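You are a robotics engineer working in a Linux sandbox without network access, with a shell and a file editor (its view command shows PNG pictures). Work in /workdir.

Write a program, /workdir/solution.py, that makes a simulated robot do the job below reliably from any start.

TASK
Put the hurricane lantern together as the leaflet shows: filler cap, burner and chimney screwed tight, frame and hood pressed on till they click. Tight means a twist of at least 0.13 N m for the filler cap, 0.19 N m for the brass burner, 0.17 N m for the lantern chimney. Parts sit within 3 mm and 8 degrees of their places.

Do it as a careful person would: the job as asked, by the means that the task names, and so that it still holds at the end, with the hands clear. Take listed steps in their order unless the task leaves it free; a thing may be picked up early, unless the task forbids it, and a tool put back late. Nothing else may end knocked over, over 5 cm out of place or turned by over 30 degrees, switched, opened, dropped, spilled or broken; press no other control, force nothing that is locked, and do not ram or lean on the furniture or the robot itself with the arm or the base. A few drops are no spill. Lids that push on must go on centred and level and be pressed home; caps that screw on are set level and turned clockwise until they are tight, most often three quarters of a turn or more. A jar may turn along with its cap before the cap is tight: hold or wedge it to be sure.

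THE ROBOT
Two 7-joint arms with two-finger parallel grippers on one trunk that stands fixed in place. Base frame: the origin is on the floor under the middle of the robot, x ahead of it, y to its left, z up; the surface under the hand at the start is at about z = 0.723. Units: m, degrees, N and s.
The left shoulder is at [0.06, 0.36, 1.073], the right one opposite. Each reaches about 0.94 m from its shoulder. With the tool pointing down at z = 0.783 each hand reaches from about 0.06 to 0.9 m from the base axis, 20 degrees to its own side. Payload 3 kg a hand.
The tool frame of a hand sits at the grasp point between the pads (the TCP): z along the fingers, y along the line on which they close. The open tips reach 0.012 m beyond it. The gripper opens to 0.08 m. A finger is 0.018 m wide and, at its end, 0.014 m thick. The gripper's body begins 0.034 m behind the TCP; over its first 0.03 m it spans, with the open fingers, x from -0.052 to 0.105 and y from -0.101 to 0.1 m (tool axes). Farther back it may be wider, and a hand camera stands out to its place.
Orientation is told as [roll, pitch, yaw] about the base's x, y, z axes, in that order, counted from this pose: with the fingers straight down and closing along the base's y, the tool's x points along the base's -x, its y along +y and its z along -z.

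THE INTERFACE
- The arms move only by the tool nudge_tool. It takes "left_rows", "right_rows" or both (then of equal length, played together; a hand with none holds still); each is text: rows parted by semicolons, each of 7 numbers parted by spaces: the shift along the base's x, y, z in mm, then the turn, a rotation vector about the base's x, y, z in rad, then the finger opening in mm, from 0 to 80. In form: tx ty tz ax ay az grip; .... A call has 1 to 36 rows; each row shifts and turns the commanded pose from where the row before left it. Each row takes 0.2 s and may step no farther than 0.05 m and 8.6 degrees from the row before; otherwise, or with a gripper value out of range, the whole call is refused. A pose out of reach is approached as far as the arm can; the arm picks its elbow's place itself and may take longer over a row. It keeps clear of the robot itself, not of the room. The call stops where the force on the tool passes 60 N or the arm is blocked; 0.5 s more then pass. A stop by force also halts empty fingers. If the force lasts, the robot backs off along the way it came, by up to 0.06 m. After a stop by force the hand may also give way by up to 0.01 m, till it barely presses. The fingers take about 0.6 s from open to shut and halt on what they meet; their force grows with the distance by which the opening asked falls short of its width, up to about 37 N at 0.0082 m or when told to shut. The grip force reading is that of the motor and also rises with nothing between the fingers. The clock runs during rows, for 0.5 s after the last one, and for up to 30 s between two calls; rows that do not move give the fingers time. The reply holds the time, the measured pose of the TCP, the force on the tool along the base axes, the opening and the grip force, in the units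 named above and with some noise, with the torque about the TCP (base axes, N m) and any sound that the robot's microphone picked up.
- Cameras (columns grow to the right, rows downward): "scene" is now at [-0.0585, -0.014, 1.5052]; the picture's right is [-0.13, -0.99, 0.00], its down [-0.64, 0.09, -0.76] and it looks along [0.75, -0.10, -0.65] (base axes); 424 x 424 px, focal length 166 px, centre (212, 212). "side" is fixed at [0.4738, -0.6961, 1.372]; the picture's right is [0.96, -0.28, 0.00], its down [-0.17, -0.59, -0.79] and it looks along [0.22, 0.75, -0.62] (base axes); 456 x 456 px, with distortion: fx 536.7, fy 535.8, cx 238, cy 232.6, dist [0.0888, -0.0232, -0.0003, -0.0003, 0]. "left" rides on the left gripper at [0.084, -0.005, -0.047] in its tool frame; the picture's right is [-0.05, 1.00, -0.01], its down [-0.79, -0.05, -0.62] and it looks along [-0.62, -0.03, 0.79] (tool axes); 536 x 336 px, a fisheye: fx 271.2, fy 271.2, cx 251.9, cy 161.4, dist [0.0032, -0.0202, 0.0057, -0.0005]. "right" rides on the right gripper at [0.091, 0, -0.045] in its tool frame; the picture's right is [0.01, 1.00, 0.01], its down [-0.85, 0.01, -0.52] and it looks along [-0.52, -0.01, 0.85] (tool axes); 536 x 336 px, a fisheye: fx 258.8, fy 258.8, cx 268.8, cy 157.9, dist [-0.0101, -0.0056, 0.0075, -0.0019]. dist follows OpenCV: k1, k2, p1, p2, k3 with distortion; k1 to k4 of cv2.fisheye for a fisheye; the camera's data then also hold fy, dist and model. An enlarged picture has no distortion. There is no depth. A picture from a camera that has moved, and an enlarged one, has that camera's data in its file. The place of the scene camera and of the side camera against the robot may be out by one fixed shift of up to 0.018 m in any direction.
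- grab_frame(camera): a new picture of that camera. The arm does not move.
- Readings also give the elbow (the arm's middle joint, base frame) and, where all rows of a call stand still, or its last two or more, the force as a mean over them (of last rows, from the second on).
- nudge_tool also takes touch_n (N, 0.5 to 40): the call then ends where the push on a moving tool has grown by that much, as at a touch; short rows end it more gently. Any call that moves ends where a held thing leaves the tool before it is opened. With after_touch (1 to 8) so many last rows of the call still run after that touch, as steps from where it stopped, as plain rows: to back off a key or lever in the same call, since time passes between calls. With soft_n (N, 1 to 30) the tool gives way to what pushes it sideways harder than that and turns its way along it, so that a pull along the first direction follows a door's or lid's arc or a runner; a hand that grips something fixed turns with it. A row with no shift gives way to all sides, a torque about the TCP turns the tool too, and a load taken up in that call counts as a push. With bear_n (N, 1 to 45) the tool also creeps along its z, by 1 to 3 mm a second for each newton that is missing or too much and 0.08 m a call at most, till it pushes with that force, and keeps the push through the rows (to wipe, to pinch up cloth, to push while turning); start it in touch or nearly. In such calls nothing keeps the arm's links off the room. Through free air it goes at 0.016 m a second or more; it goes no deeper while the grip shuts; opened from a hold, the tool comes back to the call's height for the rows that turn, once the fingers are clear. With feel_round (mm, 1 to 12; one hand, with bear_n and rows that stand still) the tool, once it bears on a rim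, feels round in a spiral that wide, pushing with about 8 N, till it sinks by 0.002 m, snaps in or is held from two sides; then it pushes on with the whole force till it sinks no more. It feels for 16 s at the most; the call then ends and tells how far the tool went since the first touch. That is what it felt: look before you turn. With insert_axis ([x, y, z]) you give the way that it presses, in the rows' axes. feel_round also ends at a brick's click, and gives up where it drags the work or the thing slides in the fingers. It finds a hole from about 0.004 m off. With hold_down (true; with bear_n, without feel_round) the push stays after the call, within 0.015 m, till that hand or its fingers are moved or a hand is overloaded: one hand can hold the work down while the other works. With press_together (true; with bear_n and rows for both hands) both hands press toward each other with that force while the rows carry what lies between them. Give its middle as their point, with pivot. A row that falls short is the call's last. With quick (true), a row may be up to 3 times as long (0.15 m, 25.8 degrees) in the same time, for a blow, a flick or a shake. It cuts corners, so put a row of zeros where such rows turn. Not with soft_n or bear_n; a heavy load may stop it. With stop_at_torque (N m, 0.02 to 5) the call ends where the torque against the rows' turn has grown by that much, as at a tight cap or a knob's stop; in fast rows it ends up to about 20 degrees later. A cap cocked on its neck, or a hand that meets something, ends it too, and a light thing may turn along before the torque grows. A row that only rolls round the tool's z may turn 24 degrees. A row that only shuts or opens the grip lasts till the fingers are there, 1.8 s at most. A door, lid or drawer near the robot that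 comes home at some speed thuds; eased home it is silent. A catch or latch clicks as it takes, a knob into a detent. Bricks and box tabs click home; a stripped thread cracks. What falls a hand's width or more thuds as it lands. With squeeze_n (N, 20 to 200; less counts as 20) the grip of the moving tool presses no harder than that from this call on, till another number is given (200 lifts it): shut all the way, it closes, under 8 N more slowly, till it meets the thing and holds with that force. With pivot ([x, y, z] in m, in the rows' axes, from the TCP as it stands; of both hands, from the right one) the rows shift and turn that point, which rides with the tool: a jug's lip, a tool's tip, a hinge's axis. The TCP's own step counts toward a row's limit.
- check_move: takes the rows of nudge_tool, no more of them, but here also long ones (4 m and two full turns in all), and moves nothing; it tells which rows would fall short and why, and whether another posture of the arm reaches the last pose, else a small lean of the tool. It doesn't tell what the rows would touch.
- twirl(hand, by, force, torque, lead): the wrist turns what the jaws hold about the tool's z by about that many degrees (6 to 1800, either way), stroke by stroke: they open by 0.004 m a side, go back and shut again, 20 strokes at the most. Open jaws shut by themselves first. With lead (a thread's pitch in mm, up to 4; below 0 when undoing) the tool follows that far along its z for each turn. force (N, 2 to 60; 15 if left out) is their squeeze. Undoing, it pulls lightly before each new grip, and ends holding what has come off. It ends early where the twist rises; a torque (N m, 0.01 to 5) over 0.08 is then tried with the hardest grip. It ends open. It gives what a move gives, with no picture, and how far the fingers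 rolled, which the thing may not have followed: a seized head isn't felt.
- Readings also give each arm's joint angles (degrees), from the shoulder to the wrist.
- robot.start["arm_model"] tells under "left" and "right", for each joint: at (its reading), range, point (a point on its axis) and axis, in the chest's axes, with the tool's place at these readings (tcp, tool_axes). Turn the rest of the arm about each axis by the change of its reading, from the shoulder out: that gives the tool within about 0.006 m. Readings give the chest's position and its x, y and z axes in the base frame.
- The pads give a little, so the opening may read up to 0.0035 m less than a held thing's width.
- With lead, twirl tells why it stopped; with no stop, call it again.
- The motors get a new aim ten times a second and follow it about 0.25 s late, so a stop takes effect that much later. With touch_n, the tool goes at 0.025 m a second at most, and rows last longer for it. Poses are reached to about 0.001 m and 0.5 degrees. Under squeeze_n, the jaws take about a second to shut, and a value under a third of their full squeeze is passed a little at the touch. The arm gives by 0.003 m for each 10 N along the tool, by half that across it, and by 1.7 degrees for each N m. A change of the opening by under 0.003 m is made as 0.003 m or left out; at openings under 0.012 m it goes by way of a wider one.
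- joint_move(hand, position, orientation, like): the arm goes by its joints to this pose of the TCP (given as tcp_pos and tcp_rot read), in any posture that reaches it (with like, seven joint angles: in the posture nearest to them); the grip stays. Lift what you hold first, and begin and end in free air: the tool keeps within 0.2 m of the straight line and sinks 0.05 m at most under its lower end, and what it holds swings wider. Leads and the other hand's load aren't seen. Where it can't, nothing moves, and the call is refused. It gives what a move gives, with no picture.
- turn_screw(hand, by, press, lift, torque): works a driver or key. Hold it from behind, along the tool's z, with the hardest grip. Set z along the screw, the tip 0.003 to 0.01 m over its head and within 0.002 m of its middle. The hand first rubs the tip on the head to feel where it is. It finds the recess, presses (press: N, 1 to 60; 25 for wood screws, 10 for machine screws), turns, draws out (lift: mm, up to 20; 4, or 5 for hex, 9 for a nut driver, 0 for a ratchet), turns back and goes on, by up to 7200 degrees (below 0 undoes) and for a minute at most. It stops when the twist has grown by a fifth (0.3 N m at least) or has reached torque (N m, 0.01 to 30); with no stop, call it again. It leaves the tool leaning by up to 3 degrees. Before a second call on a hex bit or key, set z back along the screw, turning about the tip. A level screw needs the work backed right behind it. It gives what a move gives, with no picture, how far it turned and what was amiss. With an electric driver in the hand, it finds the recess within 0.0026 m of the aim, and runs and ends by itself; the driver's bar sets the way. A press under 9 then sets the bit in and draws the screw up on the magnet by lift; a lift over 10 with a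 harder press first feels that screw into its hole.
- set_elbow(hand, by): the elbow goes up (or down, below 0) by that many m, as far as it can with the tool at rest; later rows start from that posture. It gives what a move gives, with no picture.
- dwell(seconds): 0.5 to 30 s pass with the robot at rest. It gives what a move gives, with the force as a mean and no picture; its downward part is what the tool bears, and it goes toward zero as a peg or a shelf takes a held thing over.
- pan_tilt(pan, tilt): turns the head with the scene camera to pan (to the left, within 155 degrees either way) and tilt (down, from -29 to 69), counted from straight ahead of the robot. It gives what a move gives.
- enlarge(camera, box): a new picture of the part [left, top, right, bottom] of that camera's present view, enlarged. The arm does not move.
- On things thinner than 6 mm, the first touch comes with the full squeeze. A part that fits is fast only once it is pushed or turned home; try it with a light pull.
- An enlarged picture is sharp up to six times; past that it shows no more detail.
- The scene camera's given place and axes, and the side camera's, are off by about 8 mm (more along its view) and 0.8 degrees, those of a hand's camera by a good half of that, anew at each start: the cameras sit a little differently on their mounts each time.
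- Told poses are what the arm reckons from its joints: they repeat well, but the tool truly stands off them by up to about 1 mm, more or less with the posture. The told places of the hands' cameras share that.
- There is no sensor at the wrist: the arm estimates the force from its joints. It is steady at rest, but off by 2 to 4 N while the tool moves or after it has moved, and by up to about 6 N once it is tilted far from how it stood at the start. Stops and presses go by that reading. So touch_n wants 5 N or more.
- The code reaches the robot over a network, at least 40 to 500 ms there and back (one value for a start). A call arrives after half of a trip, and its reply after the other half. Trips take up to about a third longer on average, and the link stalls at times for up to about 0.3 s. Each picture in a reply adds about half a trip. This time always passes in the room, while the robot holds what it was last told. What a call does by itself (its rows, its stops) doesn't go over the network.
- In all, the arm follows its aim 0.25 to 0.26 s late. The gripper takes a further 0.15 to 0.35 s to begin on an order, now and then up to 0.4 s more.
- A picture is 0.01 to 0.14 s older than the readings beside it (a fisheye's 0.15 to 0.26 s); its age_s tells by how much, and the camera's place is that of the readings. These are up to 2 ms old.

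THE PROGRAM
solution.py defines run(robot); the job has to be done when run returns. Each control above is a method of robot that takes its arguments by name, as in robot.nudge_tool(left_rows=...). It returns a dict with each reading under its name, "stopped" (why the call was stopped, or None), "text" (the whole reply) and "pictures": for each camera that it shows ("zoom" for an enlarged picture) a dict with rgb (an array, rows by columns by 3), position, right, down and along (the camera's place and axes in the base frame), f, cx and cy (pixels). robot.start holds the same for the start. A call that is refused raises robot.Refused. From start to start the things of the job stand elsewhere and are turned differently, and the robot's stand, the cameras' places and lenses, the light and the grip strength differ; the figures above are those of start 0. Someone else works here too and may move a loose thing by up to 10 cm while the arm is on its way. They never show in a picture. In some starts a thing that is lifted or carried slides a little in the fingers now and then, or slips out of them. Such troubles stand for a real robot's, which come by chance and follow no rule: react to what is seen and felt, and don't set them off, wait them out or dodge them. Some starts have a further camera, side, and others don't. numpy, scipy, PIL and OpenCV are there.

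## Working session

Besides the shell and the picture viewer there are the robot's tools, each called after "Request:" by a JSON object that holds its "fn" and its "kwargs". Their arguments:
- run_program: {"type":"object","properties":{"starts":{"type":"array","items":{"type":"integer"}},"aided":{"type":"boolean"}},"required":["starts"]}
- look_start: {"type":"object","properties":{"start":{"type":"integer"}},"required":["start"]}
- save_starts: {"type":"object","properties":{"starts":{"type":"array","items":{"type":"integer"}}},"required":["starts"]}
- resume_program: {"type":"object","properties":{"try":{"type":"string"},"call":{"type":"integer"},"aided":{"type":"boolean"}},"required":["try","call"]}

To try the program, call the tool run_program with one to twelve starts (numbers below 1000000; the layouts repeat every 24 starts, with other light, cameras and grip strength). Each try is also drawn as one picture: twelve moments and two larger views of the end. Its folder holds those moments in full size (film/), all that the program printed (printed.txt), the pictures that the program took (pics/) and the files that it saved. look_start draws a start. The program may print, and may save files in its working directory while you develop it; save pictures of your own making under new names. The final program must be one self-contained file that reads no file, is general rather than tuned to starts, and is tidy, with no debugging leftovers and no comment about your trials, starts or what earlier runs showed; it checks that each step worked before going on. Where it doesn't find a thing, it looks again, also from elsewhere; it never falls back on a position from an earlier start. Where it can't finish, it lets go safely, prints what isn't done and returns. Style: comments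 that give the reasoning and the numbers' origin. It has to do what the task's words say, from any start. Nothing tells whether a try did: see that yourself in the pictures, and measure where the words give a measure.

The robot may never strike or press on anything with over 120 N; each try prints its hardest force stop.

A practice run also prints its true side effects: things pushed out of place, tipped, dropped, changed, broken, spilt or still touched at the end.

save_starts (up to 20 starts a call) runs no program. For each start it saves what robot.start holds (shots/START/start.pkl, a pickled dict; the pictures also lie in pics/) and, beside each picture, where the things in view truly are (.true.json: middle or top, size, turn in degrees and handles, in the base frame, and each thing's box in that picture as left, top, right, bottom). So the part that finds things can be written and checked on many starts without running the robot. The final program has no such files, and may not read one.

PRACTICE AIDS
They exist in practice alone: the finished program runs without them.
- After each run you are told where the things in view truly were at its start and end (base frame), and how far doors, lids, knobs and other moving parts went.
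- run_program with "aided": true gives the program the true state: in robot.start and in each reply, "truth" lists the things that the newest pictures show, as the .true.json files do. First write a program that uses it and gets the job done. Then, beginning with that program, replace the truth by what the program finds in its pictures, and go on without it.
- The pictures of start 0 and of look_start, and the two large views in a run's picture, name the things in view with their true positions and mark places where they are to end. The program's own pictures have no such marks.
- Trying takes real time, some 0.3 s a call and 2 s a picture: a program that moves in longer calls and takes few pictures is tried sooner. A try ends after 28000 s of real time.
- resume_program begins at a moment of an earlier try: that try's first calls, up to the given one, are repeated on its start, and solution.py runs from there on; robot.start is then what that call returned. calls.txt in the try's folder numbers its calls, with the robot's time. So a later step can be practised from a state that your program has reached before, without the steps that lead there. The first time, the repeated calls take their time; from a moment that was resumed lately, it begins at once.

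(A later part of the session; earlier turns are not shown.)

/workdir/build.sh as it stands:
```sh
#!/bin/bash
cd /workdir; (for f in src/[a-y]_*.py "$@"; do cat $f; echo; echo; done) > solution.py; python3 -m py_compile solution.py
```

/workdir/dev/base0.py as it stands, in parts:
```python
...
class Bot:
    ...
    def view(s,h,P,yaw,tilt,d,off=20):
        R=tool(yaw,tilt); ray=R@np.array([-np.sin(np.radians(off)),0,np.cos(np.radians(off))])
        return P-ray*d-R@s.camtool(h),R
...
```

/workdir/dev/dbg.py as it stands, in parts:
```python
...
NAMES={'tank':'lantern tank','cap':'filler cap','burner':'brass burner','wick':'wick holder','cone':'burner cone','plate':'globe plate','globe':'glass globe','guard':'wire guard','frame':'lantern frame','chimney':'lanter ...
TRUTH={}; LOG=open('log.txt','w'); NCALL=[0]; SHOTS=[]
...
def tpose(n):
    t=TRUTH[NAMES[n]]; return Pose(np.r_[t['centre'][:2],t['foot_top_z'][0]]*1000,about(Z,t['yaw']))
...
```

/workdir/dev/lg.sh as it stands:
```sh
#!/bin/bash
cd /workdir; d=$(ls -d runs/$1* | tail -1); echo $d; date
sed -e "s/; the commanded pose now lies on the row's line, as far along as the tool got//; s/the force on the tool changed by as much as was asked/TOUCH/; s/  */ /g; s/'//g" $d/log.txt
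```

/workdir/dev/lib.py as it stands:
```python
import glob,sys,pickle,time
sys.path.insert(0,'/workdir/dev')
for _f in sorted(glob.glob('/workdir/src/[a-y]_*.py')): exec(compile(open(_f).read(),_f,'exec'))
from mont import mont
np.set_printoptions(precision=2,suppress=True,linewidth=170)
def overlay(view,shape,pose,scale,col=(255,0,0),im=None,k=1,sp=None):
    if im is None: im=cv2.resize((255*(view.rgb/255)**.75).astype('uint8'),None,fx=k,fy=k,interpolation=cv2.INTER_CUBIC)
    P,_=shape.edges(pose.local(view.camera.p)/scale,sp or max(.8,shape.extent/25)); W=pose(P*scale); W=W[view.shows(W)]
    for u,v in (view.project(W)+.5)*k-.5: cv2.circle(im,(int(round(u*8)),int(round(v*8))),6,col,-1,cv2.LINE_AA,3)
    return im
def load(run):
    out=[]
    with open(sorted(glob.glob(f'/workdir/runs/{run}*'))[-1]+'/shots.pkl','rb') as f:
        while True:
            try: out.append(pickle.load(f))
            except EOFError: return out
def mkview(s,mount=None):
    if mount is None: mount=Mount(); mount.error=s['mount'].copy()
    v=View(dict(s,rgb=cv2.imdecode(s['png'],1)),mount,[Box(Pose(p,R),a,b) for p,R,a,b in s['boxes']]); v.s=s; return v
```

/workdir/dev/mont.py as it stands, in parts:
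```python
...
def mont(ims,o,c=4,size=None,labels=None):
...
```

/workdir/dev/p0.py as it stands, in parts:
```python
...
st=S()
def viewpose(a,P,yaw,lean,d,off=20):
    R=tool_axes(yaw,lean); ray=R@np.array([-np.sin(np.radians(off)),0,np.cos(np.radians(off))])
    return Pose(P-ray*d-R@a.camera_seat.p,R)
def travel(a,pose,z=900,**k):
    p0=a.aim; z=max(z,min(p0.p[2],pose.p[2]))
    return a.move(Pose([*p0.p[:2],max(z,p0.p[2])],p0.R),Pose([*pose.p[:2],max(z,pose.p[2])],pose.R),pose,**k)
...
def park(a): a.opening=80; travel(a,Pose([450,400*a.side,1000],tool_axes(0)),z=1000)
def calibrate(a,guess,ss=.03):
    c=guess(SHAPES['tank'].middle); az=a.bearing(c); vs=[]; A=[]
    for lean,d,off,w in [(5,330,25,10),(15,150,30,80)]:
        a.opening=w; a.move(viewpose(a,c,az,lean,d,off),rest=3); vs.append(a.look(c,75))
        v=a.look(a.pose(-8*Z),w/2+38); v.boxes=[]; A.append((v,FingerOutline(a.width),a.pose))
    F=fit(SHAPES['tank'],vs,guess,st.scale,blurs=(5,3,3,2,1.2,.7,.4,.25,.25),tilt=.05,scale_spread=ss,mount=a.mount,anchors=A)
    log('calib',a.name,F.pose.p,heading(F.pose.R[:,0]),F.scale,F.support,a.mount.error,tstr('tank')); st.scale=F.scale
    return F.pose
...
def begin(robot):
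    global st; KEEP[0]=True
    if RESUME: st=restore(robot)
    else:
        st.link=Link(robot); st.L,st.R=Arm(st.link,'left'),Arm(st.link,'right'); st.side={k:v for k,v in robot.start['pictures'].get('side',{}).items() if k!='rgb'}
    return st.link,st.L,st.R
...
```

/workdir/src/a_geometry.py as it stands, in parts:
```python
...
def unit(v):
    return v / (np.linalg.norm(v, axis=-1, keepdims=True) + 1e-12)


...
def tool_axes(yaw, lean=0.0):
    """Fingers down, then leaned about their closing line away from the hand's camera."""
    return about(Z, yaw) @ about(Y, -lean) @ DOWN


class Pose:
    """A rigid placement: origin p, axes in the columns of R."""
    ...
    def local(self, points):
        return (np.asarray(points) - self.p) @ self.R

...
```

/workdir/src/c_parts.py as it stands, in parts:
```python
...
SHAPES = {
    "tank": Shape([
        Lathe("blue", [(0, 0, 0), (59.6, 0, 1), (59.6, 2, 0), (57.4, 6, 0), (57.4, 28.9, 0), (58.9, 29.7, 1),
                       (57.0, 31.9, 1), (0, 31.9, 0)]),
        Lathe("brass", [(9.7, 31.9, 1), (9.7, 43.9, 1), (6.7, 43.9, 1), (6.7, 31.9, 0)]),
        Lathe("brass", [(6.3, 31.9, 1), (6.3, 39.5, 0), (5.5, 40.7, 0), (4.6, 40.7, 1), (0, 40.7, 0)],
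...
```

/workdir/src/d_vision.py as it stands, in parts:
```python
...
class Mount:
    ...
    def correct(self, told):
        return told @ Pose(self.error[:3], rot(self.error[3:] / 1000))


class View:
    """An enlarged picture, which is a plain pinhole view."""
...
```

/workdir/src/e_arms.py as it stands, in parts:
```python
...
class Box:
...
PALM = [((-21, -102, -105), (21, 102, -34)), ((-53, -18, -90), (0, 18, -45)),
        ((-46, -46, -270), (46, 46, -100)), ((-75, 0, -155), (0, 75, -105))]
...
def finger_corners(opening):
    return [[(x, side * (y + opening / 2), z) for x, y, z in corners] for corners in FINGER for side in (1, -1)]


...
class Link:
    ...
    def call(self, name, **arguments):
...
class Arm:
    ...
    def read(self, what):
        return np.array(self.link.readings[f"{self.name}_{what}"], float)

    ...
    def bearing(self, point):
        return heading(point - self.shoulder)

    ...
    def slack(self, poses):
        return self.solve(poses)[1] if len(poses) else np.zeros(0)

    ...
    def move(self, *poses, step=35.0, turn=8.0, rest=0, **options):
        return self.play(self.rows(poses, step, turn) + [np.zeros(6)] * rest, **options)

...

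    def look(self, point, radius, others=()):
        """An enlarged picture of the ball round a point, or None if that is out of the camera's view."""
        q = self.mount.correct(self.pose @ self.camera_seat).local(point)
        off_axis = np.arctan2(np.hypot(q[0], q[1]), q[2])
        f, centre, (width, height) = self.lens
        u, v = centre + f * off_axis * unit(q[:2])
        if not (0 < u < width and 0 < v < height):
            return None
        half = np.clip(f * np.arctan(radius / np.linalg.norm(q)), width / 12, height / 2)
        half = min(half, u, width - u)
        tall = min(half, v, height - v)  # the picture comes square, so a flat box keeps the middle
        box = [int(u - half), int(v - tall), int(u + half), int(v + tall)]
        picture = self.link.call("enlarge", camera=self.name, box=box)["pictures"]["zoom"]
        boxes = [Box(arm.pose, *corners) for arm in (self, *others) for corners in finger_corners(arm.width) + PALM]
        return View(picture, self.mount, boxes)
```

```bash
cd /workdir && cat dev/p1.py dev/p2.py dev/p3.py dev/p4.py dev/p5.py dev/p6.py dev/p7.py; cat dev/mont.py dev/ov.py dev/truth.py; cat dev/shapefit.py dev/m1.py dev/m2.py
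```

```text
def run(robot):
    link,L,R=begin(robot)
    calibrate(R,tpose('tank')) if not park(L) else 0; park(R)
    T=calibrate(L,tpose('tank')); s=st.scale
    fetch(L,'tank',lambda T:Pose(T(s*31.9*Z)+14*Z,tool_axes(L.bearing(T.p),0)),32); g=L.aim
    L.move(g.moved(8*Z),step=4)
    d=np.array([-65,-30,0]); L.move(L.aim.moved(d),step=15); L.move(g.moved(d-3*Z),touch_n=8); L.jaws(40)
    st.T=T=locate(L,'tank',T.moved(d)); ck('tank')
    for n,gz,op,seat,top in (('cap',13.5,36,FILLER_Y*Y,40.7),('burner',14,46,0*Y,43.9)):
        st.held=held=fetch(L,n,lambda P:Pose(P(gz*Z),tool_axes(L.bearing(P.p))),op)
        tgt=T(s*(seat+top*Z)); yaw=L.bearing(tgt)
        if n=='cap': yaw=yaw+(heading(T.R[:,1])-yaw+90)%180-90
        H=Pose(tgt+(gz+12)*Z,tool_axes(yaw)); travel(L,H,z=850,rest=2)
        P,_=see(L,n,L.pose@held,tilt=3,shift=1.5,tag='held'); st.held=held=L.pose.inverse()@P; log('held',held.p)
        see(L,'tank',T,tag='hover')
        H=Pose(tgt+(gz+1)*Z,H.R); L.move(H,step=6); settle(L,H); ck(n+'_over')
        L.move(L.aim.moved(-12*Z),step=1,touch_n=6); link.call('dwell',seconds=.5)
        P,_=see(L,n,L.pose@held,tilt=3,shift=1.5,tag='on'); log('depth',(tgt-P.p))
        for k in range(2):
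            L.twirl(by=400,force=25,torque=.25,lead=2)
            see(L,n,P,tilt=3,tag='tw'); log(tstr('tank'))
        L.jaws(op); st.T=T=locate(L,'tank',tpose('tank')); log(tstr(n)); ck(n)
def run(robot):
    link=Link(robot); L,R=Arm(link,'left'),Arm(link,'right'); KEEP[0]=True
    park=lambda a:Pose([450,400*a.side,1000],tool_axes(0))
    R.move(park(R))
    for a in (L,R):
        c=tpose('tank')(23*Z); az=a.bearing(c); TAG[0]='tank'
        for dy,lean,d,off in [(0,0,330,25),(0,10,150,35),(-60*a.side,0,220,25),(50*a.side,0,220,25),(-35*a.side,15,220,30),(35*a.side,15,220,30),(0,35,260,28)]:
            P=viewpose(a,c,az+dy,lean,d,off); q,sl=a.solve([P])
            if sl[0]<3: continue
            a.move(P,rest=2); log('err',a.pose.p-P.p,np.degrees(q[0]),a.read('joint angles'),sl); a.look(c,75)
        TAG[0]='finger'
        for w in (80,40,10):
            a.jaws(w); a.move(rest=2); log('err',a.pose.p-a.aim.p); a.look(a.pose(-8*Z),w/2+38)
        a.opening=80; a.move(park(a),rest=2)
        for sg in (1,-1): a.look(a.pose([0,50*sg,-8]),26)
def run(robot):
    link,L,R=begin(robot); T=st.T; KEEP[0]=False
    L.move(L.aim.moved(3*Z)); roll(L,180,9)
    L.move(L.aim.moved(-20*Z),step=1,touch_n=6); base=np.array([0,.5,-1.3])
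    for k,f in enumerate((6,6)):
        press(L,f,base); roll(L,-280,13); peek(L,'tank','cap'); press(L,0,base,1)
        L.jaws(32); shift(L,(0 if k else 4)*Z); roll(L,280,13); L.jaws(0)
    ck('s3'); y0=tpose('tank').R[:,0]
    press(L,30,base)
    for k in range(12):
        r=roll(L,-20,4); peek(L,'tank','cap')
        if angle_between(y0,tpose('tank').R[:,0])>10: break
    link.call('dwell',seconds=1); link.call('dwell',seconds=2)
    for b in (30,30,45,45,45): press(L,b,base); roll(L,-4,2); peek(L,'tank','cap')
    press(L,0,base); L.jaws(32); link.call('dwell',seconds=1); peek(L,'tank','cap')
def run(robot):
    link,L,R=begin(robot); s=st.scale
    press(L,22,BASE); roll(L,-130,12,stop_at_torque=.22); peek(L,'tank','cap'); press(L,0,BASE,2); L.jaws(36)
    st.T=T=locate(L,'tank',tpose('tank')); see(L,'cap',Pose(seat(32.4,FILLER_Y*Y)))
    st.held=fetch(L,'burner',lambda P:Pose(P(31.5*Z),tool_axes(L.bearing(P.p))),30)
    hover(L,'burner',seat(43.9),tool_axes(95)); lower(L,'burner',14); ck('b_on'); y0=T.R[:,0]
    for k in range(5):
        press(L,6,BASE)
        for j in range(4):
            roll(L,-70,4); peek(L,'tank','burner')
            if angle_between(y0,tpose('tank').R[:,0])>6: break
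        press(L,0,BASE,1); L.jaws(26)
        if angle_between(y0,tpose('tank').R[:,0])>6: break
        roll(L,280,13); L.jaws(0)
    L.jaws(44); st.T=T=locate(L,'tank',tpose('tank')); B,_=see(L,'burner',tpose('burner'))
    yaw=(heading(T.R[:,1])+90+25+90)%180-90-25
    L.opening=44; g=Pose(B(18*Z),tool_axes(yaw)); travel(L,g.moved(25*Z),z=850); L.move(g,step=10); settle(L,g); L.jaws(0)
    for f in (6,12,20,30): press(L,f,BASE); roll(L,-5,3); peek(L,'tank','burner')
    press(L,0,BASE,2); L.jaws(44); st.T=T=locate(L,'tank',tpose('tank')); B,_=see(L,'burner',tpose('burner')); ck('burner')
    st.held=fetch(L,'wick',lambda P:Pose(P(42*Z),tool_axes(L.bearing(P.p),10)),30)
    hover(L,'wick',B(30*s*Z),tool_axes(-25,10)); lower(L,'wick',42); L.jaws(30); see(L,'wick',L.pose@st.held,tilt=3,tag='free'); ck('wick')
    st.held=fetch(L,'cone',lambda P:Pose(P(22*Z),tool_axes(L.bearing(P.p))),62)
    hover(L,'cone',seat(82),tool_axes(yaw),z=900); lower(L,'cone',52); L.jaws(62); see(L,'cone',L.pose@st.held,tilt=3,tag='free')
    st.T=T=locate(L,'tank',tpose('tank')); see(L,'cone',tpose('cone')); ck('cone')
def run(robot):
    link,L,R=begin(robot); s=st.scale; T=st.T
    L.opening=80; P=locate(L,'plate',tpose('plate')); Rg=tool_axes(-20)
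    g=Pose(P.p+Rg[:,1]*31.4*s+(12+5.5)*Z,Rg); L.opening=28; travel(L,g.moved(12*Z),z=800,rest=2); see(L,'plate',P,tag='pre')
    L.move(g.moved(-6*Z),step=1.5,touch_n=6); log('tip over plate foot',L.pose.p[2]-12-P.p[2]); see(L,'plate',P,tag='touch'); shift(L,.4*Z); L.jaws(0); st.held=L.pose.inverse()@P
    see(L,'plate',P,tilt=3,tag='shut'); shift(L,20*Z,step=5); see(L,'plate',L.pose@st.held,tilt=3,tag='up')
    hover(L,'plate',seat(82),Rg); ck('p_over'); lower(L,'plate',30); shift(L,1*Z); L.jaws(28); L.move(rest=2); snap(link,seat(50),'plate'); shift(L,30*Z,step=10)
    locate(L,'plate',tpose('plate'),tilt=3); see(L,'cone',tpose('cone')); park(L); ck('plate')
    st.held=fetch(R,'globe',lambda P:Pose(P(77.5*Z),tool_axes(R.bearing(P.p),10)),66,squeeze_n=20)
    C=tpose('plate').p; R.move(R.aim.moved(60*Z)); 
    hover(R,'globe',C+26*Z,tool_axes(32,10),z=930); lower(R,'globe',30); R.jaws(66,squeeze_n=200); shift(R,30*Z,step=10)
    locate(R,'globe',tpose('globe'),tilt=3,z=950); see(R,'plate',tpose('plate')); snap(link,seat(70),'globe'); ck('globe')
    def gg(P):
        Rg=tool_axes(R.bearing(P.p),25); return Pose(P(47.6*s*Z)+37.8*s*Rg[:,1]-7*Rg[:,2],Rg)
    st.held=fetch(R,'guard',gg,20,z=950); see(R,'guard',R.pose@st.held,tilt=3,tag='shut')
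    hover(R,'guard',C+78*Z,tool_axes(32,25),z=950); ck('g_over'); lower(R,'guard',70); snap(link,seat(70),'guard'); shift(R,1.5*Z); R.jaws(12); shift(R,30*Z,step=10)
    R.opening=80; locate(R,'guard',tpose('guard'),tilt=3,z=950); see(R,'globe',tpose('globe'),tilt=3); snap(link,seat(70),'guard'); ck('guard')
def run(robot):
    link,L,R=begin(robot); s=st.scale; T=st.T; sh=SHAPES['frame']
    t=TRUTH[NAMES['frame']]; c=np.array(t['centre'])*1000; best=None
    for sg in (1,-1):
        Rf=about(Z,t['yaw'])@about(X,sg*t['tilt']); P=locate(R,'frame',Pose(c-Rf@sh.middle,Rf),tilt=5,z=950)
        if best is None or st.sup>best[0]: best=st.sup,P
        if st.sup>.5: break
    P=best[1]; phi=50
    def G(az):
        Rg=tool_axes(az,phi); return Pose((108.8*s+1+2*np.sin(np.radians(phi)))*Z-Rg@[7,0,12],Rg)
    g=min((P@G(az) for az in (90,-90)),key=lambda g:g.axis[2]); log(g.p,g.axis,R.solve([g]))
    R.opening=48; travel(R,g.moved(-25*g.axis),rest=2); see(R,'frame',P,tilt=3,tag='pre'); R.move(g,step=8); settle(R,g); R.jaws(0); st.held=R.pose.inverse()@P
    see(R,'frame',P,tilt=3,tag='shut'); shift(R,30*Z,step=8); see(R,'frame',R.pose@st.held,tilt=3,tag='up'); shift(R,110*Z,step=25)
    W=min((Pose(seat(75),about(Z,k)@T.R) for k in (0,180)),key=lambda W:-(W@st.held.inverse()).axis[0])
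    H=W@st.held.inverse(); log(R.solve([H])); R.move(Pose(R.aim.p,H.R),rest=2); snap(link,R.pose.p-50*Z,'upright',130)
    P,_=see(R,'frame',R.pose@st.held,tilt=3,shift=2,tag='upright'); st.held=R.pose.inverse()@P; H=W@st.held.inverse()
    travel(R,H,z=1010,rest=2); snap(link,seat(100),'over',130); ck('f_over')
    P,_=see(R,'frame',R.pose@st.held,tilt=3,shift=2,tag='held'); st.held=R.pose.inverse()@P; H=W.moved(-27*Z)@st.held.inverse()
    R.move(H,step=8); settle(R,H); lower(R,'frame',20); snap(link,seat(80),'on'); R.jaws(48); R.move(R.aim.moved(25*Z-25*R.aim.axis)); ck('f_on')
    R.opening=80; F=locate(R,'frame',Pose(tpose('frame').p,W.R),tilt=3,z=980)
    R.opening=20; g=Pose(F(116.3*s*Z)+16*Z,tool_axes(38,0)); travel(R,g,z=950); settle(R,g); R.move(R.aim.moved(-12*Z),step=1.5,touch_n=6)
    for f in (10,20,30,40,50): press(R,f,BASE,1); peek(R,'frame')
    press(R,0,BASE,1); shift(R,20*Z); R.opening=80; F=locate(R,'frame',Pose(tpose('frame').p,W.R),tilt=3,z=980); snap(link,seat(80),'pressed'); ck('frame')
def run(robot):
    link,L,R=begin(robot); s=st.scale; park(R); st.T=T=locate(L,'tank',tpose('tank'),d=330,z=1000)
    st.held=fetch(R if 0 else L,'chimney',lambda P:Pose(P(26*Z),tool_axes(40,0)),58,z=980)
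    hover(L,'chimney',seat(148.3),tool_axes(95),z=940); ck('c_over'); lower(L,'chimney',14); y0=T.R[:,0]; done=False
    for k in range(5):
        press(L,6,BASE)
        for j in range(4):
            roll(L,-70,4); L.look(seat(90),120); log(tstr('tank','chimney'))
            done=angle_between(y0,tpose('tank').R[:,0])>8
            if done: break
        if done: break
        press(L,0,BASE,1); L.jaws(58); roll(L,280,13); L.jaws(0)
    for f in (10,15,20): press(L,f,BASE); roll(L,-5,3); L.look(seat(90),120); log(tstr('tank','chimney'))
    press(L,0,BASE,2); L.jaws(58); shift(L,30*Z,step=15); st.T=T=locate(L,'tank',tpose('tank'),d=330,z=1000); locate(L,'chimney',tpose('chimney'),z=1000); ck('chimney')
    st.held=fetch(L,'hood',lambda P:Pose(P(30*Z),tool_axes(-25)),34,z=1000)
    hover(L,'hood',seat(174),tool_axes(-25),z=980); lower(L,'hood',14)
    for f in (10,20,30): press(L,f,BASE,1); peek(L,'hood')
    press(L,0,BASE,2); L.jaws(40); shift(L,30*Z,step=15); locate(L,'hood',tpose('hood'),z=1000); snap(link,seat(90),'done',120); park(L); ck('hood')
import cv2,numpy as np,sys
def mont(ims,o,c=4,size=None,labels=None):
    ims=[i.copy() for i in ims]
    if size: ims=[cv2.resize(i,(size,int(size*i.shape[0]/i.shape[1])),interpolation=cv2.INTER_AREA) for i in ims]
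    H=max(i.shape[0] for i in ims);W=max(i.shape[1] for i in ims)
    ims=[np.pad(i,((0,H-i.shape[0]),(0,W-i.shape[1]),(0,0))) for i in ims]
    if labels:
        for i,l in zip(ims,labels):
            cv2.putText(i,str(l),(3,14),0,.45,(0,0,0),3);cv2.putText(i,str(l),(3,14),0,.45,(255,255,0),1)
    while len(ims)%c: ims.append(ims[0]*0)
    cv2.imwrite('/workdir/view/'+o,np.vstack([np.hstack(ims[i:i+c]) for i in range(0,len(ims),c)])[...,::-1])
import sys,glob,re,cv2; from mont import mont
d=sorted(glob.glob(f'/workdir/runs/{sys.argv[1]}*'))[-1]
fs=[f for f in sorted(glob.glob(d+'/o_*.jpg')) if re.search(sys.argv[2],f.split('/')[-1])]
size=int(sys.argv[3]) if len(sys.argv)>3 else 400
mont([cv2.imread(f)[...,::-1] for f in fs],'a.png',min(len(fs),max(1,1700//size)),size=size,labels=[f.split('/')[-1][2:-4] for f in fs])
import json,pickle,glob
def truth(s):
    T={}
    for c in ['scene','side','left','right']:
        try: d=json.load(open(f'/workdir/shots/{s}/pics/000_{c}.true.json'))
        except: continue
        for x in d['things']: T.setdefault(x['name'],x)
    return T
def start(s): return pickle.load(open(f'/workdir/shots/{s}/start.pkl','rb'))
PARTS=['lantern tank','wick holder','brass burner','burner cone','globe plate','glass globe','wire guard','lantern frame','lantern chimney','lantern hood','filler cap']
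from lib import *
import scipy.sparse as sp
def param_pts(shape,eye,spacing):
    out=[]
    for bi,b in enumerate(shape.bodies):
        P,Tn=b.edges(eye,spacing)
        if not len(P): continue
        k=shape.unhidden(P,eye); P,Tn=P[k],Tn[k]
        q=b.pose.local(P); r=np.hypot(q[:,0],q[:,1])[:,None]-b.r[:-1]; z=q[:,2:]-b.z[:-1]
        al=np.clip((r*b.dr+z*b.dz)/b.length**2,0,1); j=np.hypot(r-al*b.dr,z-al*b.dz).argmin(1)
        out.append((bi,j,al[np.arange(len(j)),j],np.arctan2(q[:,1],q[:,0]),Tn))
    return out
def pts(bodies,pp):
    o=[]
    for bi,j,al,th,_ in pp:
        b=bodies[bi]; r=b.r[j]+al*b.dr[j]; o.append(b.pose(np.c_[r*np.cos(th),r*np.sin(th),b.z[j]+al*b.dz[j]]))
    return np.vstack(o)
def joint(MOD,items,mounts,scales,blurs,psig=2.0,vsig=.25):
    """items: dict(name,views,pose,tilt,sk). scales: {key:[value,sigma]}"""
    idx={};sig=[]
    def add(k,s): idx[k]=np.arange(len(sig),len(sig)+len(s)); sig.extend(s)
    for n in MOD: add(n,[psig]*len(MOD[n][1]))
    for m in mounts: add(id(m),[3,3,5,8,8,8])
    for k in scales: add(('s',k),[scales[k][1]])
    for it in items:
        add(id(it),[20,20,it.get('zs',20),np.radians(it['tilt']),np.radians(it['tilt']),.2 if it['name'] in('lantern tank','lantern frame') else 1e-5])
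        for v in it['views']: add((id(it),id(v)),[vsig]*3)
    sig=np.array(sig); x=np.zeros(len(sig))
    for m in mounts: x[idx[id(m)]]=m.error
    for blur in blurs:
        H=np.diag(sig**-2.); g=-x/sig**2; sup={}
        for it in items:
            n=it['name']; f,p=MOD[n]; p=np.array(p,float); sh=Shape(f(p)); pose=it['pose']; sc=scales[it['sk']][0]
            pert=[f(p+.01*e) for e in np.eye(len(p))]
            for v in it['views']:
                ps=pose.moved(x[idx[id(it),id(v)]]); cam=v.camera
                pp=param_pts(sh,ps.local(cam.p)/sc,max(.6,sh.extent/50)); P=pts(sh.bodies,pp); Tn=np.vstack([a[4] for a in pp])
                W=ps(sc*P); uv=v.project(W); run=v.project(W+Tn@ps.R.T)-uv; zoom=v.f/cam.local(ps(sh.middle))[2]
                k=v.shows(W)&(np.linalg.norm(run,axis=1)>.2*zoom)
                if k.sum()<10: continue
                N=unit(run[k,::-1]*[1,-1]); off,st=v.edges_across(uv[k],N,int(2.5*blur*zoom)+3)
                w=st*np.exp(-.5*(off/max(blur*zoom,.8))**2); tot=w.sum(1)+1e-9; miss=-(w*off).sum(1)/tot; wt=tot/(tot+.15)/((2*blur+.5)*zoom)**2
                sup.setdefault(n,[]).append(w.max(1).mean())
                q=cam.local(W[k]); bq=v.f/q[:,2:]*np.c_[N,-(N*q[:,:2]).sum(1)/q[:,2]]; bw=bq@cam.R.T; bo=bw@ps.R
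                J=np.c_[np.array([sc*((pts(b,pp)-P)[k]*bo).sum(1)/.01 for b in pert]).T,-bq,np.cross(bq,q)/1000,(P[k]*bo).sum(1),bw,sc*np.cross(P[k],bo),bw]
                I=np.r_[idx[n],idx[id(v.mount)],idx['s',it['sk']],idx[id(it)],idx[id(it),id(v)]]
                H[np.ix_(I,I)]+=J.T@(J*wt[:,None]); g[I]-=J.T@(wt*miss)
        d=1.4*np.linalg.solve(H,g); x+=d
        for n in MOD: MOD[n]=(MOD[n][0],np.array(MOD[n][1])+d[idx[n]])
        for m in mounts: m.error=m.error+d[idx[id(m)]]
        for k in scales: scales[k][0]+=d[idx['s',k]][0]
        for it in items: e=d[idx[id(it)]]; it['pose']=Pose(it['pose'].p+e[:3],it['pose'].R@rot(e[3:]))
    for it in items: it['dv']=np.array([x[idx[id(it),id(v)]] for v in it['views']])
    return {n:round(float(np.mean(s)),2) for n,s in sup.items()}
from lib import *
from truth import truth
S=pickle.load(open('/workdir/runs/006_start20/shots.pkl','rb')); T=truth(20)
cal=pickle.load(open('cal20.pkl','rb')); M={h:Mount() for h in cal}
for h in cal: M[h].error=cal[h].copy()
V={}
for s in S: V.setdefault(s['tag'],[]).append(View(s,M[s['cam']]))
def tank(p): 
    return [Lathe('blue',[(0,0,0),(p[0],0,1),(p[0],p[1],0),(p[2],p[3],0),(p[2],p[4],0),(p[5],p[6],1),(p[7],p[8],1),(0,p[8],0)]),
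      Lathe('brass',[(p[9],p[8],1),(p[9],p[10]-.4,1),(p[11],p[10]-.4,1),(p[11],p[8],0)]),
      Lathe('brass',[(p[12],p[8],1),(p[12],p[13]-1.2,0),(p[12]-.8,p[13],0),(p[14],p[13],1),(0,p[13],0)],Pose((0,-p[15],0)))]+[
      Lathe('blue',[(p[16],p[8],1),(p[16],p[17]-.3,1),(p[18],p[17]-.5,1),(p[18],p[8],0)],Pose((sg*p[19],0,0))) for sg in(1,-1)]
def frame(p):
    return [Lathe('blue',[(p[0],p[1],1),(p[2],p[1],1),(p[2],p[3],1),(p[4],p[3],0)]),Lathe('brass',[(p[4],p[3],1),(p[4],p[5],1),(p[6],p[5],1),(p[6],p[3]-5,1)])]+[
      b for sg in(1,-1) for b in tube('blue',p[7],[(sg*49.1,0,p[8]),(sg*49.1,0,p[9]),(sg*p[10],0,p[11]),(sg*p[10],0,p[12]),(sg*p[13],0,p[14]),(sg*30,0,p[15])])+[Lathe('blue',[(0,0,0),(p[16]-.8,0,1),(p[16],1.2,0),(p[16],p[8],0)],Pose((sg*49.1,0,0)))]]
MOD={'lantern tank':(tank,[59,2.5,57,5,29,58.5,31.5,56,33,9.5,45.3,6.5,6.3,41.8,4.6,41.4,7.7,46.6,4.8,49.1]),
'wick holder':(lambda p:[Lathe('steel',[(0,0,0),(p[0],0,0),(p[1],2,0),(p[1],p[2],0),(p[3],p[2],1),(p[3],p[4],1),(p[5],p[4],1),(p[5],p[6]-1.6,0),(p[7],p[6],0),(0,p[6],0)])],[2.6,3.7,35,6.6,45.3,3.4,52.3,2.3]),
'brass burner':(lambda p:[Lathe('brass',[(0,0,0),(p[0],0,1),(p[1],p[2],1),(p[3],p[7],1),(p[3],p[4],1),(p[5],p[6],1),(p[5],15,0)])],[16.6,16.7,17.3,7.4,30.2,4.4,30,17.5]),
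'burner cone':(lambda p:[Lathe('steel',[(0,0,0),(p[0],0,1),(p[0],p[1],1),(p[2],p[1],1),(p[2],p[3],0),(p[4],p[5],0),(p[6],p[7],1),(p[8],p[7],1),(p[8]+5,p[7]-8,0)])],[24.1,22.5,19.8,29,17.5,39,11,48.3,8.6]),
'globe plate':(lambda p:[Lathe('blue',[(p[0],0,1),(p[1],0,1),(p[1],p[2],1),(p[3],p[2],1),(p[3],p[4],1),(p[5],p[4],1),(p[5],p[7],1),(p[6],p[7],1),(p[6],p[4],1),(p[0],p[4],1),(p[0],0,0)])],[20.3,41.9,8.5,40,3,25.3,23.3,8.5]),
'lantern hood':(lambda p:[Lathe('blue',[(0,0,0),(p[0],0,1),(p[0],p[1],1),(p[2],p[3],0),(p[4],p[9],1),(p[4],p[5],0),(p[6],p[5],1),(p[6],p[7]-2,0),(p[8],p[7],0),(0,p[7],0)])],[27.8,3,9,13,4.8,20.5,9.5,28.5,7.8,13.5]),
'filler cap':(lambda p:[Lathe('brass',[(0,0,0),(p[0],0,1),(p[4],p[1],0),(p[2],p[3],1),(0,p[3],0)])],[11,12.5,9.9,14.2,11]),
'glass globe':(lambda p:[Lathe('glass',[(p[0]-p[10],0,1),(p[0],0,1),(p[0],p[1],0),(p[2],p[3],0),(p[4],p[5],0),(p[6],p[7],0),(p[8],p[9],0),(p[8],p[11],1),(p[8]-p[10],p[11],1),(p[8]-p[10],p[9],0),(p[6]-p[10],p[7],0),(p[4]-p[10],p[5],0),(p[2]-p[10],p[3],0),(p[0]-p[10],p[1],0),(p[0]-p[10],0,0)])],[28.5,6,33,16,34.8,27,32.5,42,24.7,65,2.3,72]),
'lantern chimney':(lambda p:[Lathe('blue',[(0,0,0),(p[0],0,1),(p[0],p[1],0),(p[2],p[3],1),(p[4],p[7],1),(p[4],p[5]-1.6,0),(p[6],p[5],1),(0,p[5],0)])],[23.4,22,22.3,24,6.5,32.3,5.6,24.3]),
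'wire guard':(lambda p:[Lathe('steel',[(p[0]+p[1]*np.cos(a),z+p[1]*np.sin(a),0) for a in np.radians(np.arange(-90,316,45))]) for z in (1.5,p[2])],[38,1.4,46]),
'lantern frame':(frame,[25,99,30,109,18.5,116,15,5,10,20,56.5,34,76,45,98,104,4.3])}
def pose0(n):
    t=T[n]
    if 'frame' in n:
        best=None
        for sg in (1,-1):
            R=about(Z,t['yaw'])@about(X,sg*t['tilt']); P=Pose(np.array(t['centre'])*1000-R@[0,0,58],R)
            f=fit(Shape(frame(MOD[n][1]),False),V[n],P,1,blurs=(5,3,2,1))
            if best is None or f.support>best.support: best=f
        return best.pose
    return Pose(np.r_[t['centre'][:2],t['foot_top_z'][0]]*1000,about(Z,t['yaw']))
if __name__=='__main__':
    ims=[]
    for n,(f,p) in MOD.items():
        sh=Shape(f(p),n not in('lantern tank','lantern frame')); t0=time.time()
        F=fit(sh,V[n],pose0(n),1.0); print(n,F.pose.p,F.pose.p-pose0(n).p,round(F.pose.tilt,1),round(F.support,2),round(time.time()-t0,1))
        ims.append(overlay(V[n][1],sh,F.pose,1)[::-1,::-1])
    ims.append(overlay(V[n][0],sh,F.pose,1)[::-1,::-1])
    mont(ims,'a.png',4,size=480)
from m1 import *
from shapefit import joint
P,E=pickle.load(open('mod.pkl','rb'))
for h in M: M[h].error=E[h]
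MOD['lantern frame']=(frame,[26,95.5,29.7,109,18.3,116.5,15,4.9,14.5,23.5,55.5,38.5,85,44,104.3,104.3,4.4])
MOD['wire guard'][1][2]=47.7
for n in ('burner cone','lantern hood'): MOD[n]=(MOD[n][0],P[n])
MOD['lantern tank']=(tank,[60,2,57.5,5,28,59.0,29.8,57.1,32.0,9.7,44.4,6.7,6.3,40.8,4.6,41.3,7.7,46.2,4.9,49.0])
items=[]
for n,(f,p) in MOD.items():
    sh=Shape(f(p),n not in('lantern tank','lantern frame')); tl=5 if 'frame' in n else .05
    items.append(dict(name=n,views=V[n],pose=fit(sh,V[n],pose0(n),1.0,tilt=tl).pose,tilt=tl,sk=0))
joint(MOD,items,list(M.values()),{0:[1,1e-5]},[1.2]*3+[.7]*3+[.4]*3,psig=.001)
print(joint(MOD,items,list(M.values()),{0:[1,1e-5]},[.4]*10+[.25]*8))
for h in M: print(M[h].error)
ims=[]
for it in items:
    n=it['name']; f,p=MOD[n]; sh=Shape(f(p)); print(n,np.round(p,1).tolist(),it['pose'](sh.middle)-np.array(T[n]['centre'])*1000,it['dv'].std(0))
    if n in('lantern frame','wire guard','globe plate','glass globe'): ims+=[overlay(V[n][k],sh,it['pose'],1)[::-1,::-1] for k in((0,2) if 'guard' in n else (0,3))]
pickle.dump(({n:MOD[n][1] for n in MOD},{h:M[h].error for h in M}),open('mod2.pkl','wb'))
mont(ims,'a.png',4,size=480)
```

View /workdir/start0/pics/000_side.png

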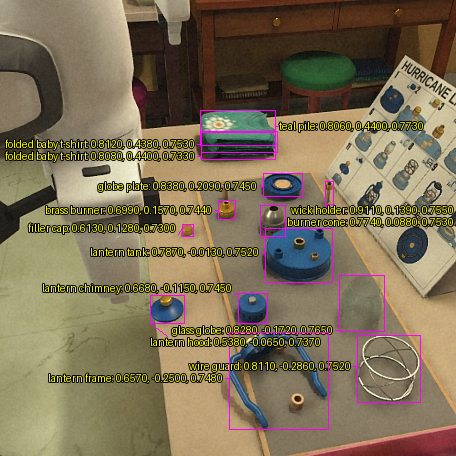

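View /workdir/start0/pics/000_scene.png

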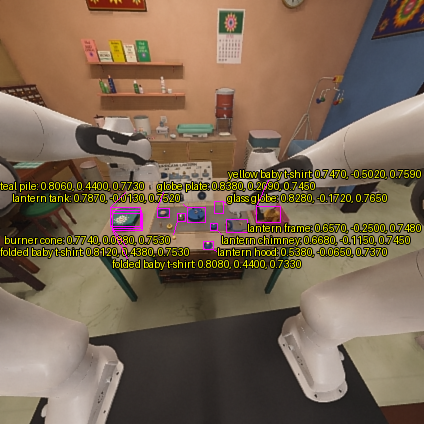

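```bash
cd /workdir/dev && cat > s1.py <<'E'
from lib import *
S=load(sys.argv[1])
ims=[cv2.imdecode(s['png'],1)[::-1,::-1] for s in S]
mont(ims,'a.png',6,size=300,labels=[s['tag']+' f%d'%s['f'] for s in S])
E
python3 s1.py 018_start26; ./lg.sh 018_start26 | cut -c1-220; for s in 31 34 35; do python3 -c "
from lib import *
s=load('018_start$s')
for c in ('left','right'):
  z=[x for x in s if x['cam']==c][0]; print(c,z['seat'][0],z['seat'][1].T.ravel())
"; done
```

```text
runs/018_start26
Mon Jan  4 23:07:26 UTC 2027
 #1 nudge t2.3 l [ 594. 375. 1057.9] [-0.1 7.8 -0.2] F[ 2.3 -1.9 -0.7] M[ 0.07 0.31 -0.03] w80.0 g0.0 
 #2 nudge t4.3 r [ 586.6 -234.3 1060.7] [-0.1 8.1 -0.3] F[1. 1.2 1.9] M[-0.2 0.29 0.22] w80.0 g0.1 
 #11 nudge t10.8 r [ 586.3 -34.3 1060.6] [-0.1 8.1 -0.2] F[-0.9 0.8 0.9] M[-0.12 -0.03 0.08] w80.0 g0.0 
 #16 nudge t16.6 r [ 449.7 -400.6 1000.7] [0.2 0.2 0. ] F[-0.7 0.4 1.9] M[-0.13 0.09 0.07] w80.0 g0.1 
 #17 nudge t19.0 l [ 593.8 175. 1058.1] [-0.1 7.8 -0.2] F[ 1.1 -1.9 -0.6] M[ 0.17 0.06 -0.03] w80.0 g0.1 
 #22 nudge t23.9 l [720.6 6.3 997.3] [ 0.2 -5. -28.8] F[ 0.1 0. -0.3] M[-0.04 -0.14 0.15] w10.1 g0.1 
 #25 nudge t27.4 l [778. -25.2 834.2] [ 0.1 -14.7 -28.8] F[ 0.7 0.9 -0.9] M[-0.1 0.26 -0.08] w80.0 g0.0 
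calib left [778.68 -32.64 729.95] -110.00897579880574 1.0454103902368372 0.6912622531865048 [ 1.85 -3.87 -1.48 -3.46 -0.31 0.24] tank [779, -32, 755] yaw -110.0 tilt 0 z [730, 779]
 #28 nudge t34.0 l [ 449.1 400.5 1000.1] [ 0.1 0. -0.2] F[ 0.5 -2.1 0.2] M[ 0.38 0. -0.16] w80.0 g0.2 
 #29 nudge t38.0 r [711.2 -67.8 997.7] [ 0.2 -4.9 24.3] F[-1.6 -0.3 0.2] M[-0.11 -0.1 0.21] w10.1 g0.0 
 #32 nudge t41.6 r [769.5 -40.7 834.4] [ -0.1 -14.8 24.6] F[ 0.5 -0.8 0.3] M[0. 0.13 0.11] w80.0 g0.0 
calib right [779.02 -32.19 729.85] -109.94923855880546 1.0483449209213607 0.6707720589412691 [-6.05 0.83 3.79 -0.52 -1.06 -0.79] tank [779, -32, 755] yaw -110.0 tilt 0 z [730, 779]
 #35 nudge t47.8 r [ 450.3 -400. 1000.5] [0. 0.1 0.2] F[ 0.9 -0.4 -0.3] M[0.07 0.14 0.15] w80.0 g0.1 
left [ 86.2   6.3 -45.9] [ 0.02  1.   -0.07 -0.86 -0.02 -0.51 -0.51  0.07  0.86]
right [ 87.    -0.95 -44.9 ] [ 0.01  1.    0.05 -0.81  0.03 -0.58 -0.59 -0.03  0.81]
left [ 93.2  -5.4 -49. ] [ 0.02  1.   -0.01 -0.86  0.01 -0.51 -0.51  0.02  0.86]
right [ 86.5  -2.7 -48.8] [ 0.08  1.   -0.01 -0.84  0.06 -0.53 -0.53  0.04  0.85]
left [ 88.7   4.6 -48.8] [-0.03  0.99 -0.1  -0.85 -0.08 -0.52 -0.52  0.07  0.85]
right [ 92.9   1.5 -47.5] [-0.05  1.   -0.01 -0.86 -0.05 -0.51 -0.51 -0.01  0.86]
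```

View /workdir/view/a.png

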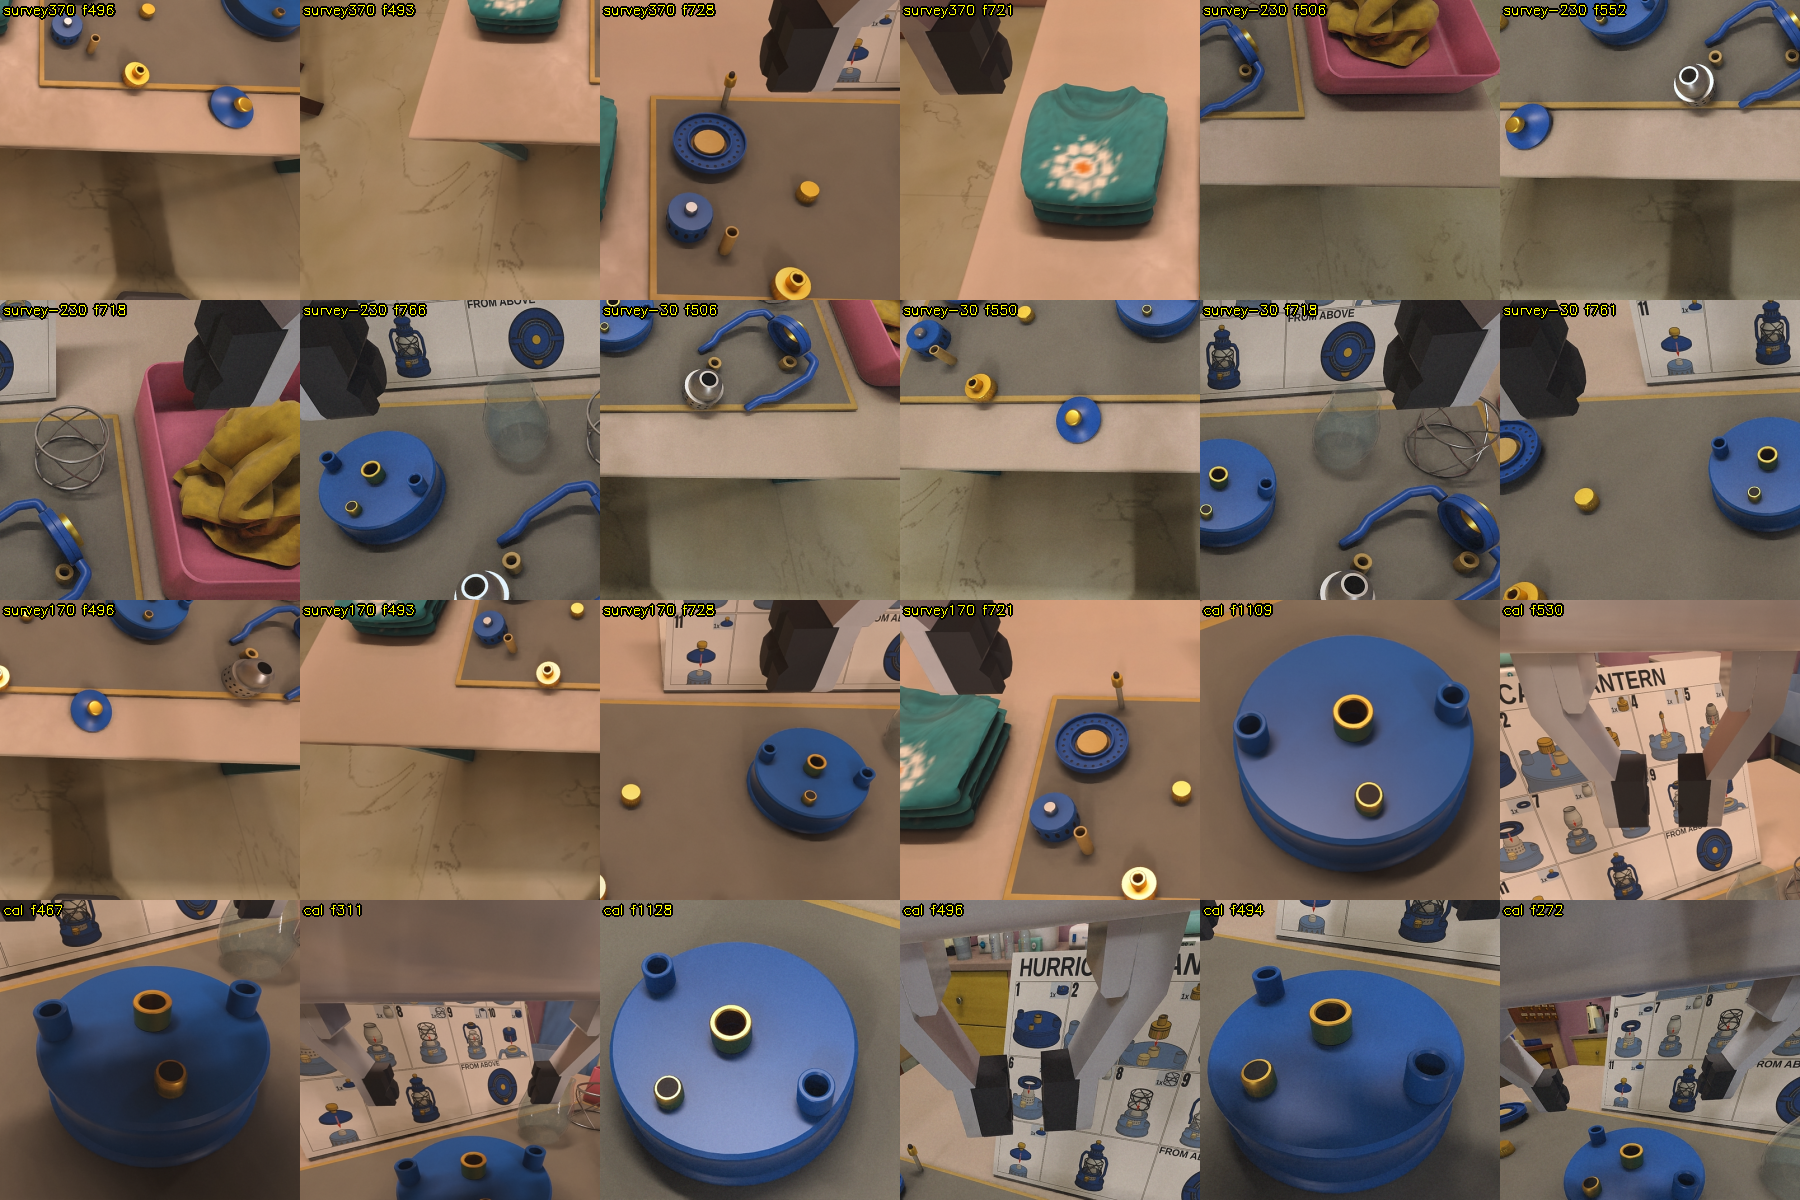

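```bash
cd /workdir && python3 - <<'E'
s=open('src/e_arms.py').read()
a=s.index('    def look(self')
s=s[:a]+'''    def look(self, point, radius):
        """An enlarged picture of as much of the ball round a point as the camera has in view."""
        q = self.mount.correct(self.pose @ self.camera_seat).local(point)
        f, centre, size = self.lens
        half = np.clip(f * np.arcsin(min(1, radius / np.linalg.norm(q))), size[0] / 12, size[1] / 2)
        middle = centre + f * np.arctan2(np.hypot(q[0], q[1]), q[2]) * unit(q[:2])
        middle = np.clip(middle, half, np.array(size) - half)
        box = [int(value) for value in (*(middle - half), *(middle + half))]
        picture = self.link.call("enlarge", camera=self.name, box=box)["pictures"]["zoom"]
        return View(picture, self.mount, [Box(self.pose, *corners) for corners in finger_corners(self.width) + PALM])
'''
open('src/e_arms.py','w').write(s)
E
cat > dev/p8.py <<'E'
def run(robot):
    link,L,R=begin(robot); Rt=tool_axes(0,-8)
    def go(a,y): a.move(Pose(np.array([560,y,1120])-Rt@a.camera_seat.p,Rt),rest=2)
    def tiles(a,y):
        TAG[0]='survey%d'%y
        for x,r in ((635,140),(830,140)):
            for dy in (-110,110): a.look(np.array([x,y+dy,727.]),r)
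    go(L,390); go(R,-230); tiles(L,390); tiles(R,-230); go(R,-30); tiles(R,-30); park(R); go(L,180); tiles(L,180)
    for a in (L,R):
        TAG[0]='cal'; calibrate(a,tpose('tank'))
        for n in NAMES:
            c=np.array(TRUTH[NAMES[n]]['centre'])*1000
            if n=='tank' or (c[1]>0)!=(a is L): continue
            TAG[0]=n; az=a.bearing(c)
            for k in (-25,25):
                Ps=[viewpose(a,c,az+k,l,230,28) for l in (0,10,20)]; ok=a.slack(Ps)>3; P=Ps[ok.argmax() if ok.any() else -1]
                (travel(a,P,z=880,rest=2) if k<0 else a.move(P,rest=2)); a.look(c,SHAPES[n].extent+10)
        park(a)
    pickle.dump(dict(left=L.mount.error,right=R.mount.error,scale=st.scale,truth=TRUTH),open('meta.pkl','wb'))
E
./build.sh dev/dbg.py dev/p0.py dev/p8.py; (sleep 100; top -b -n 1 | head -25 > /tmp/top.txt; free -m >> /tmp/top.txt) > /dev/null 2>&1 &
```

```text
(no output)
```

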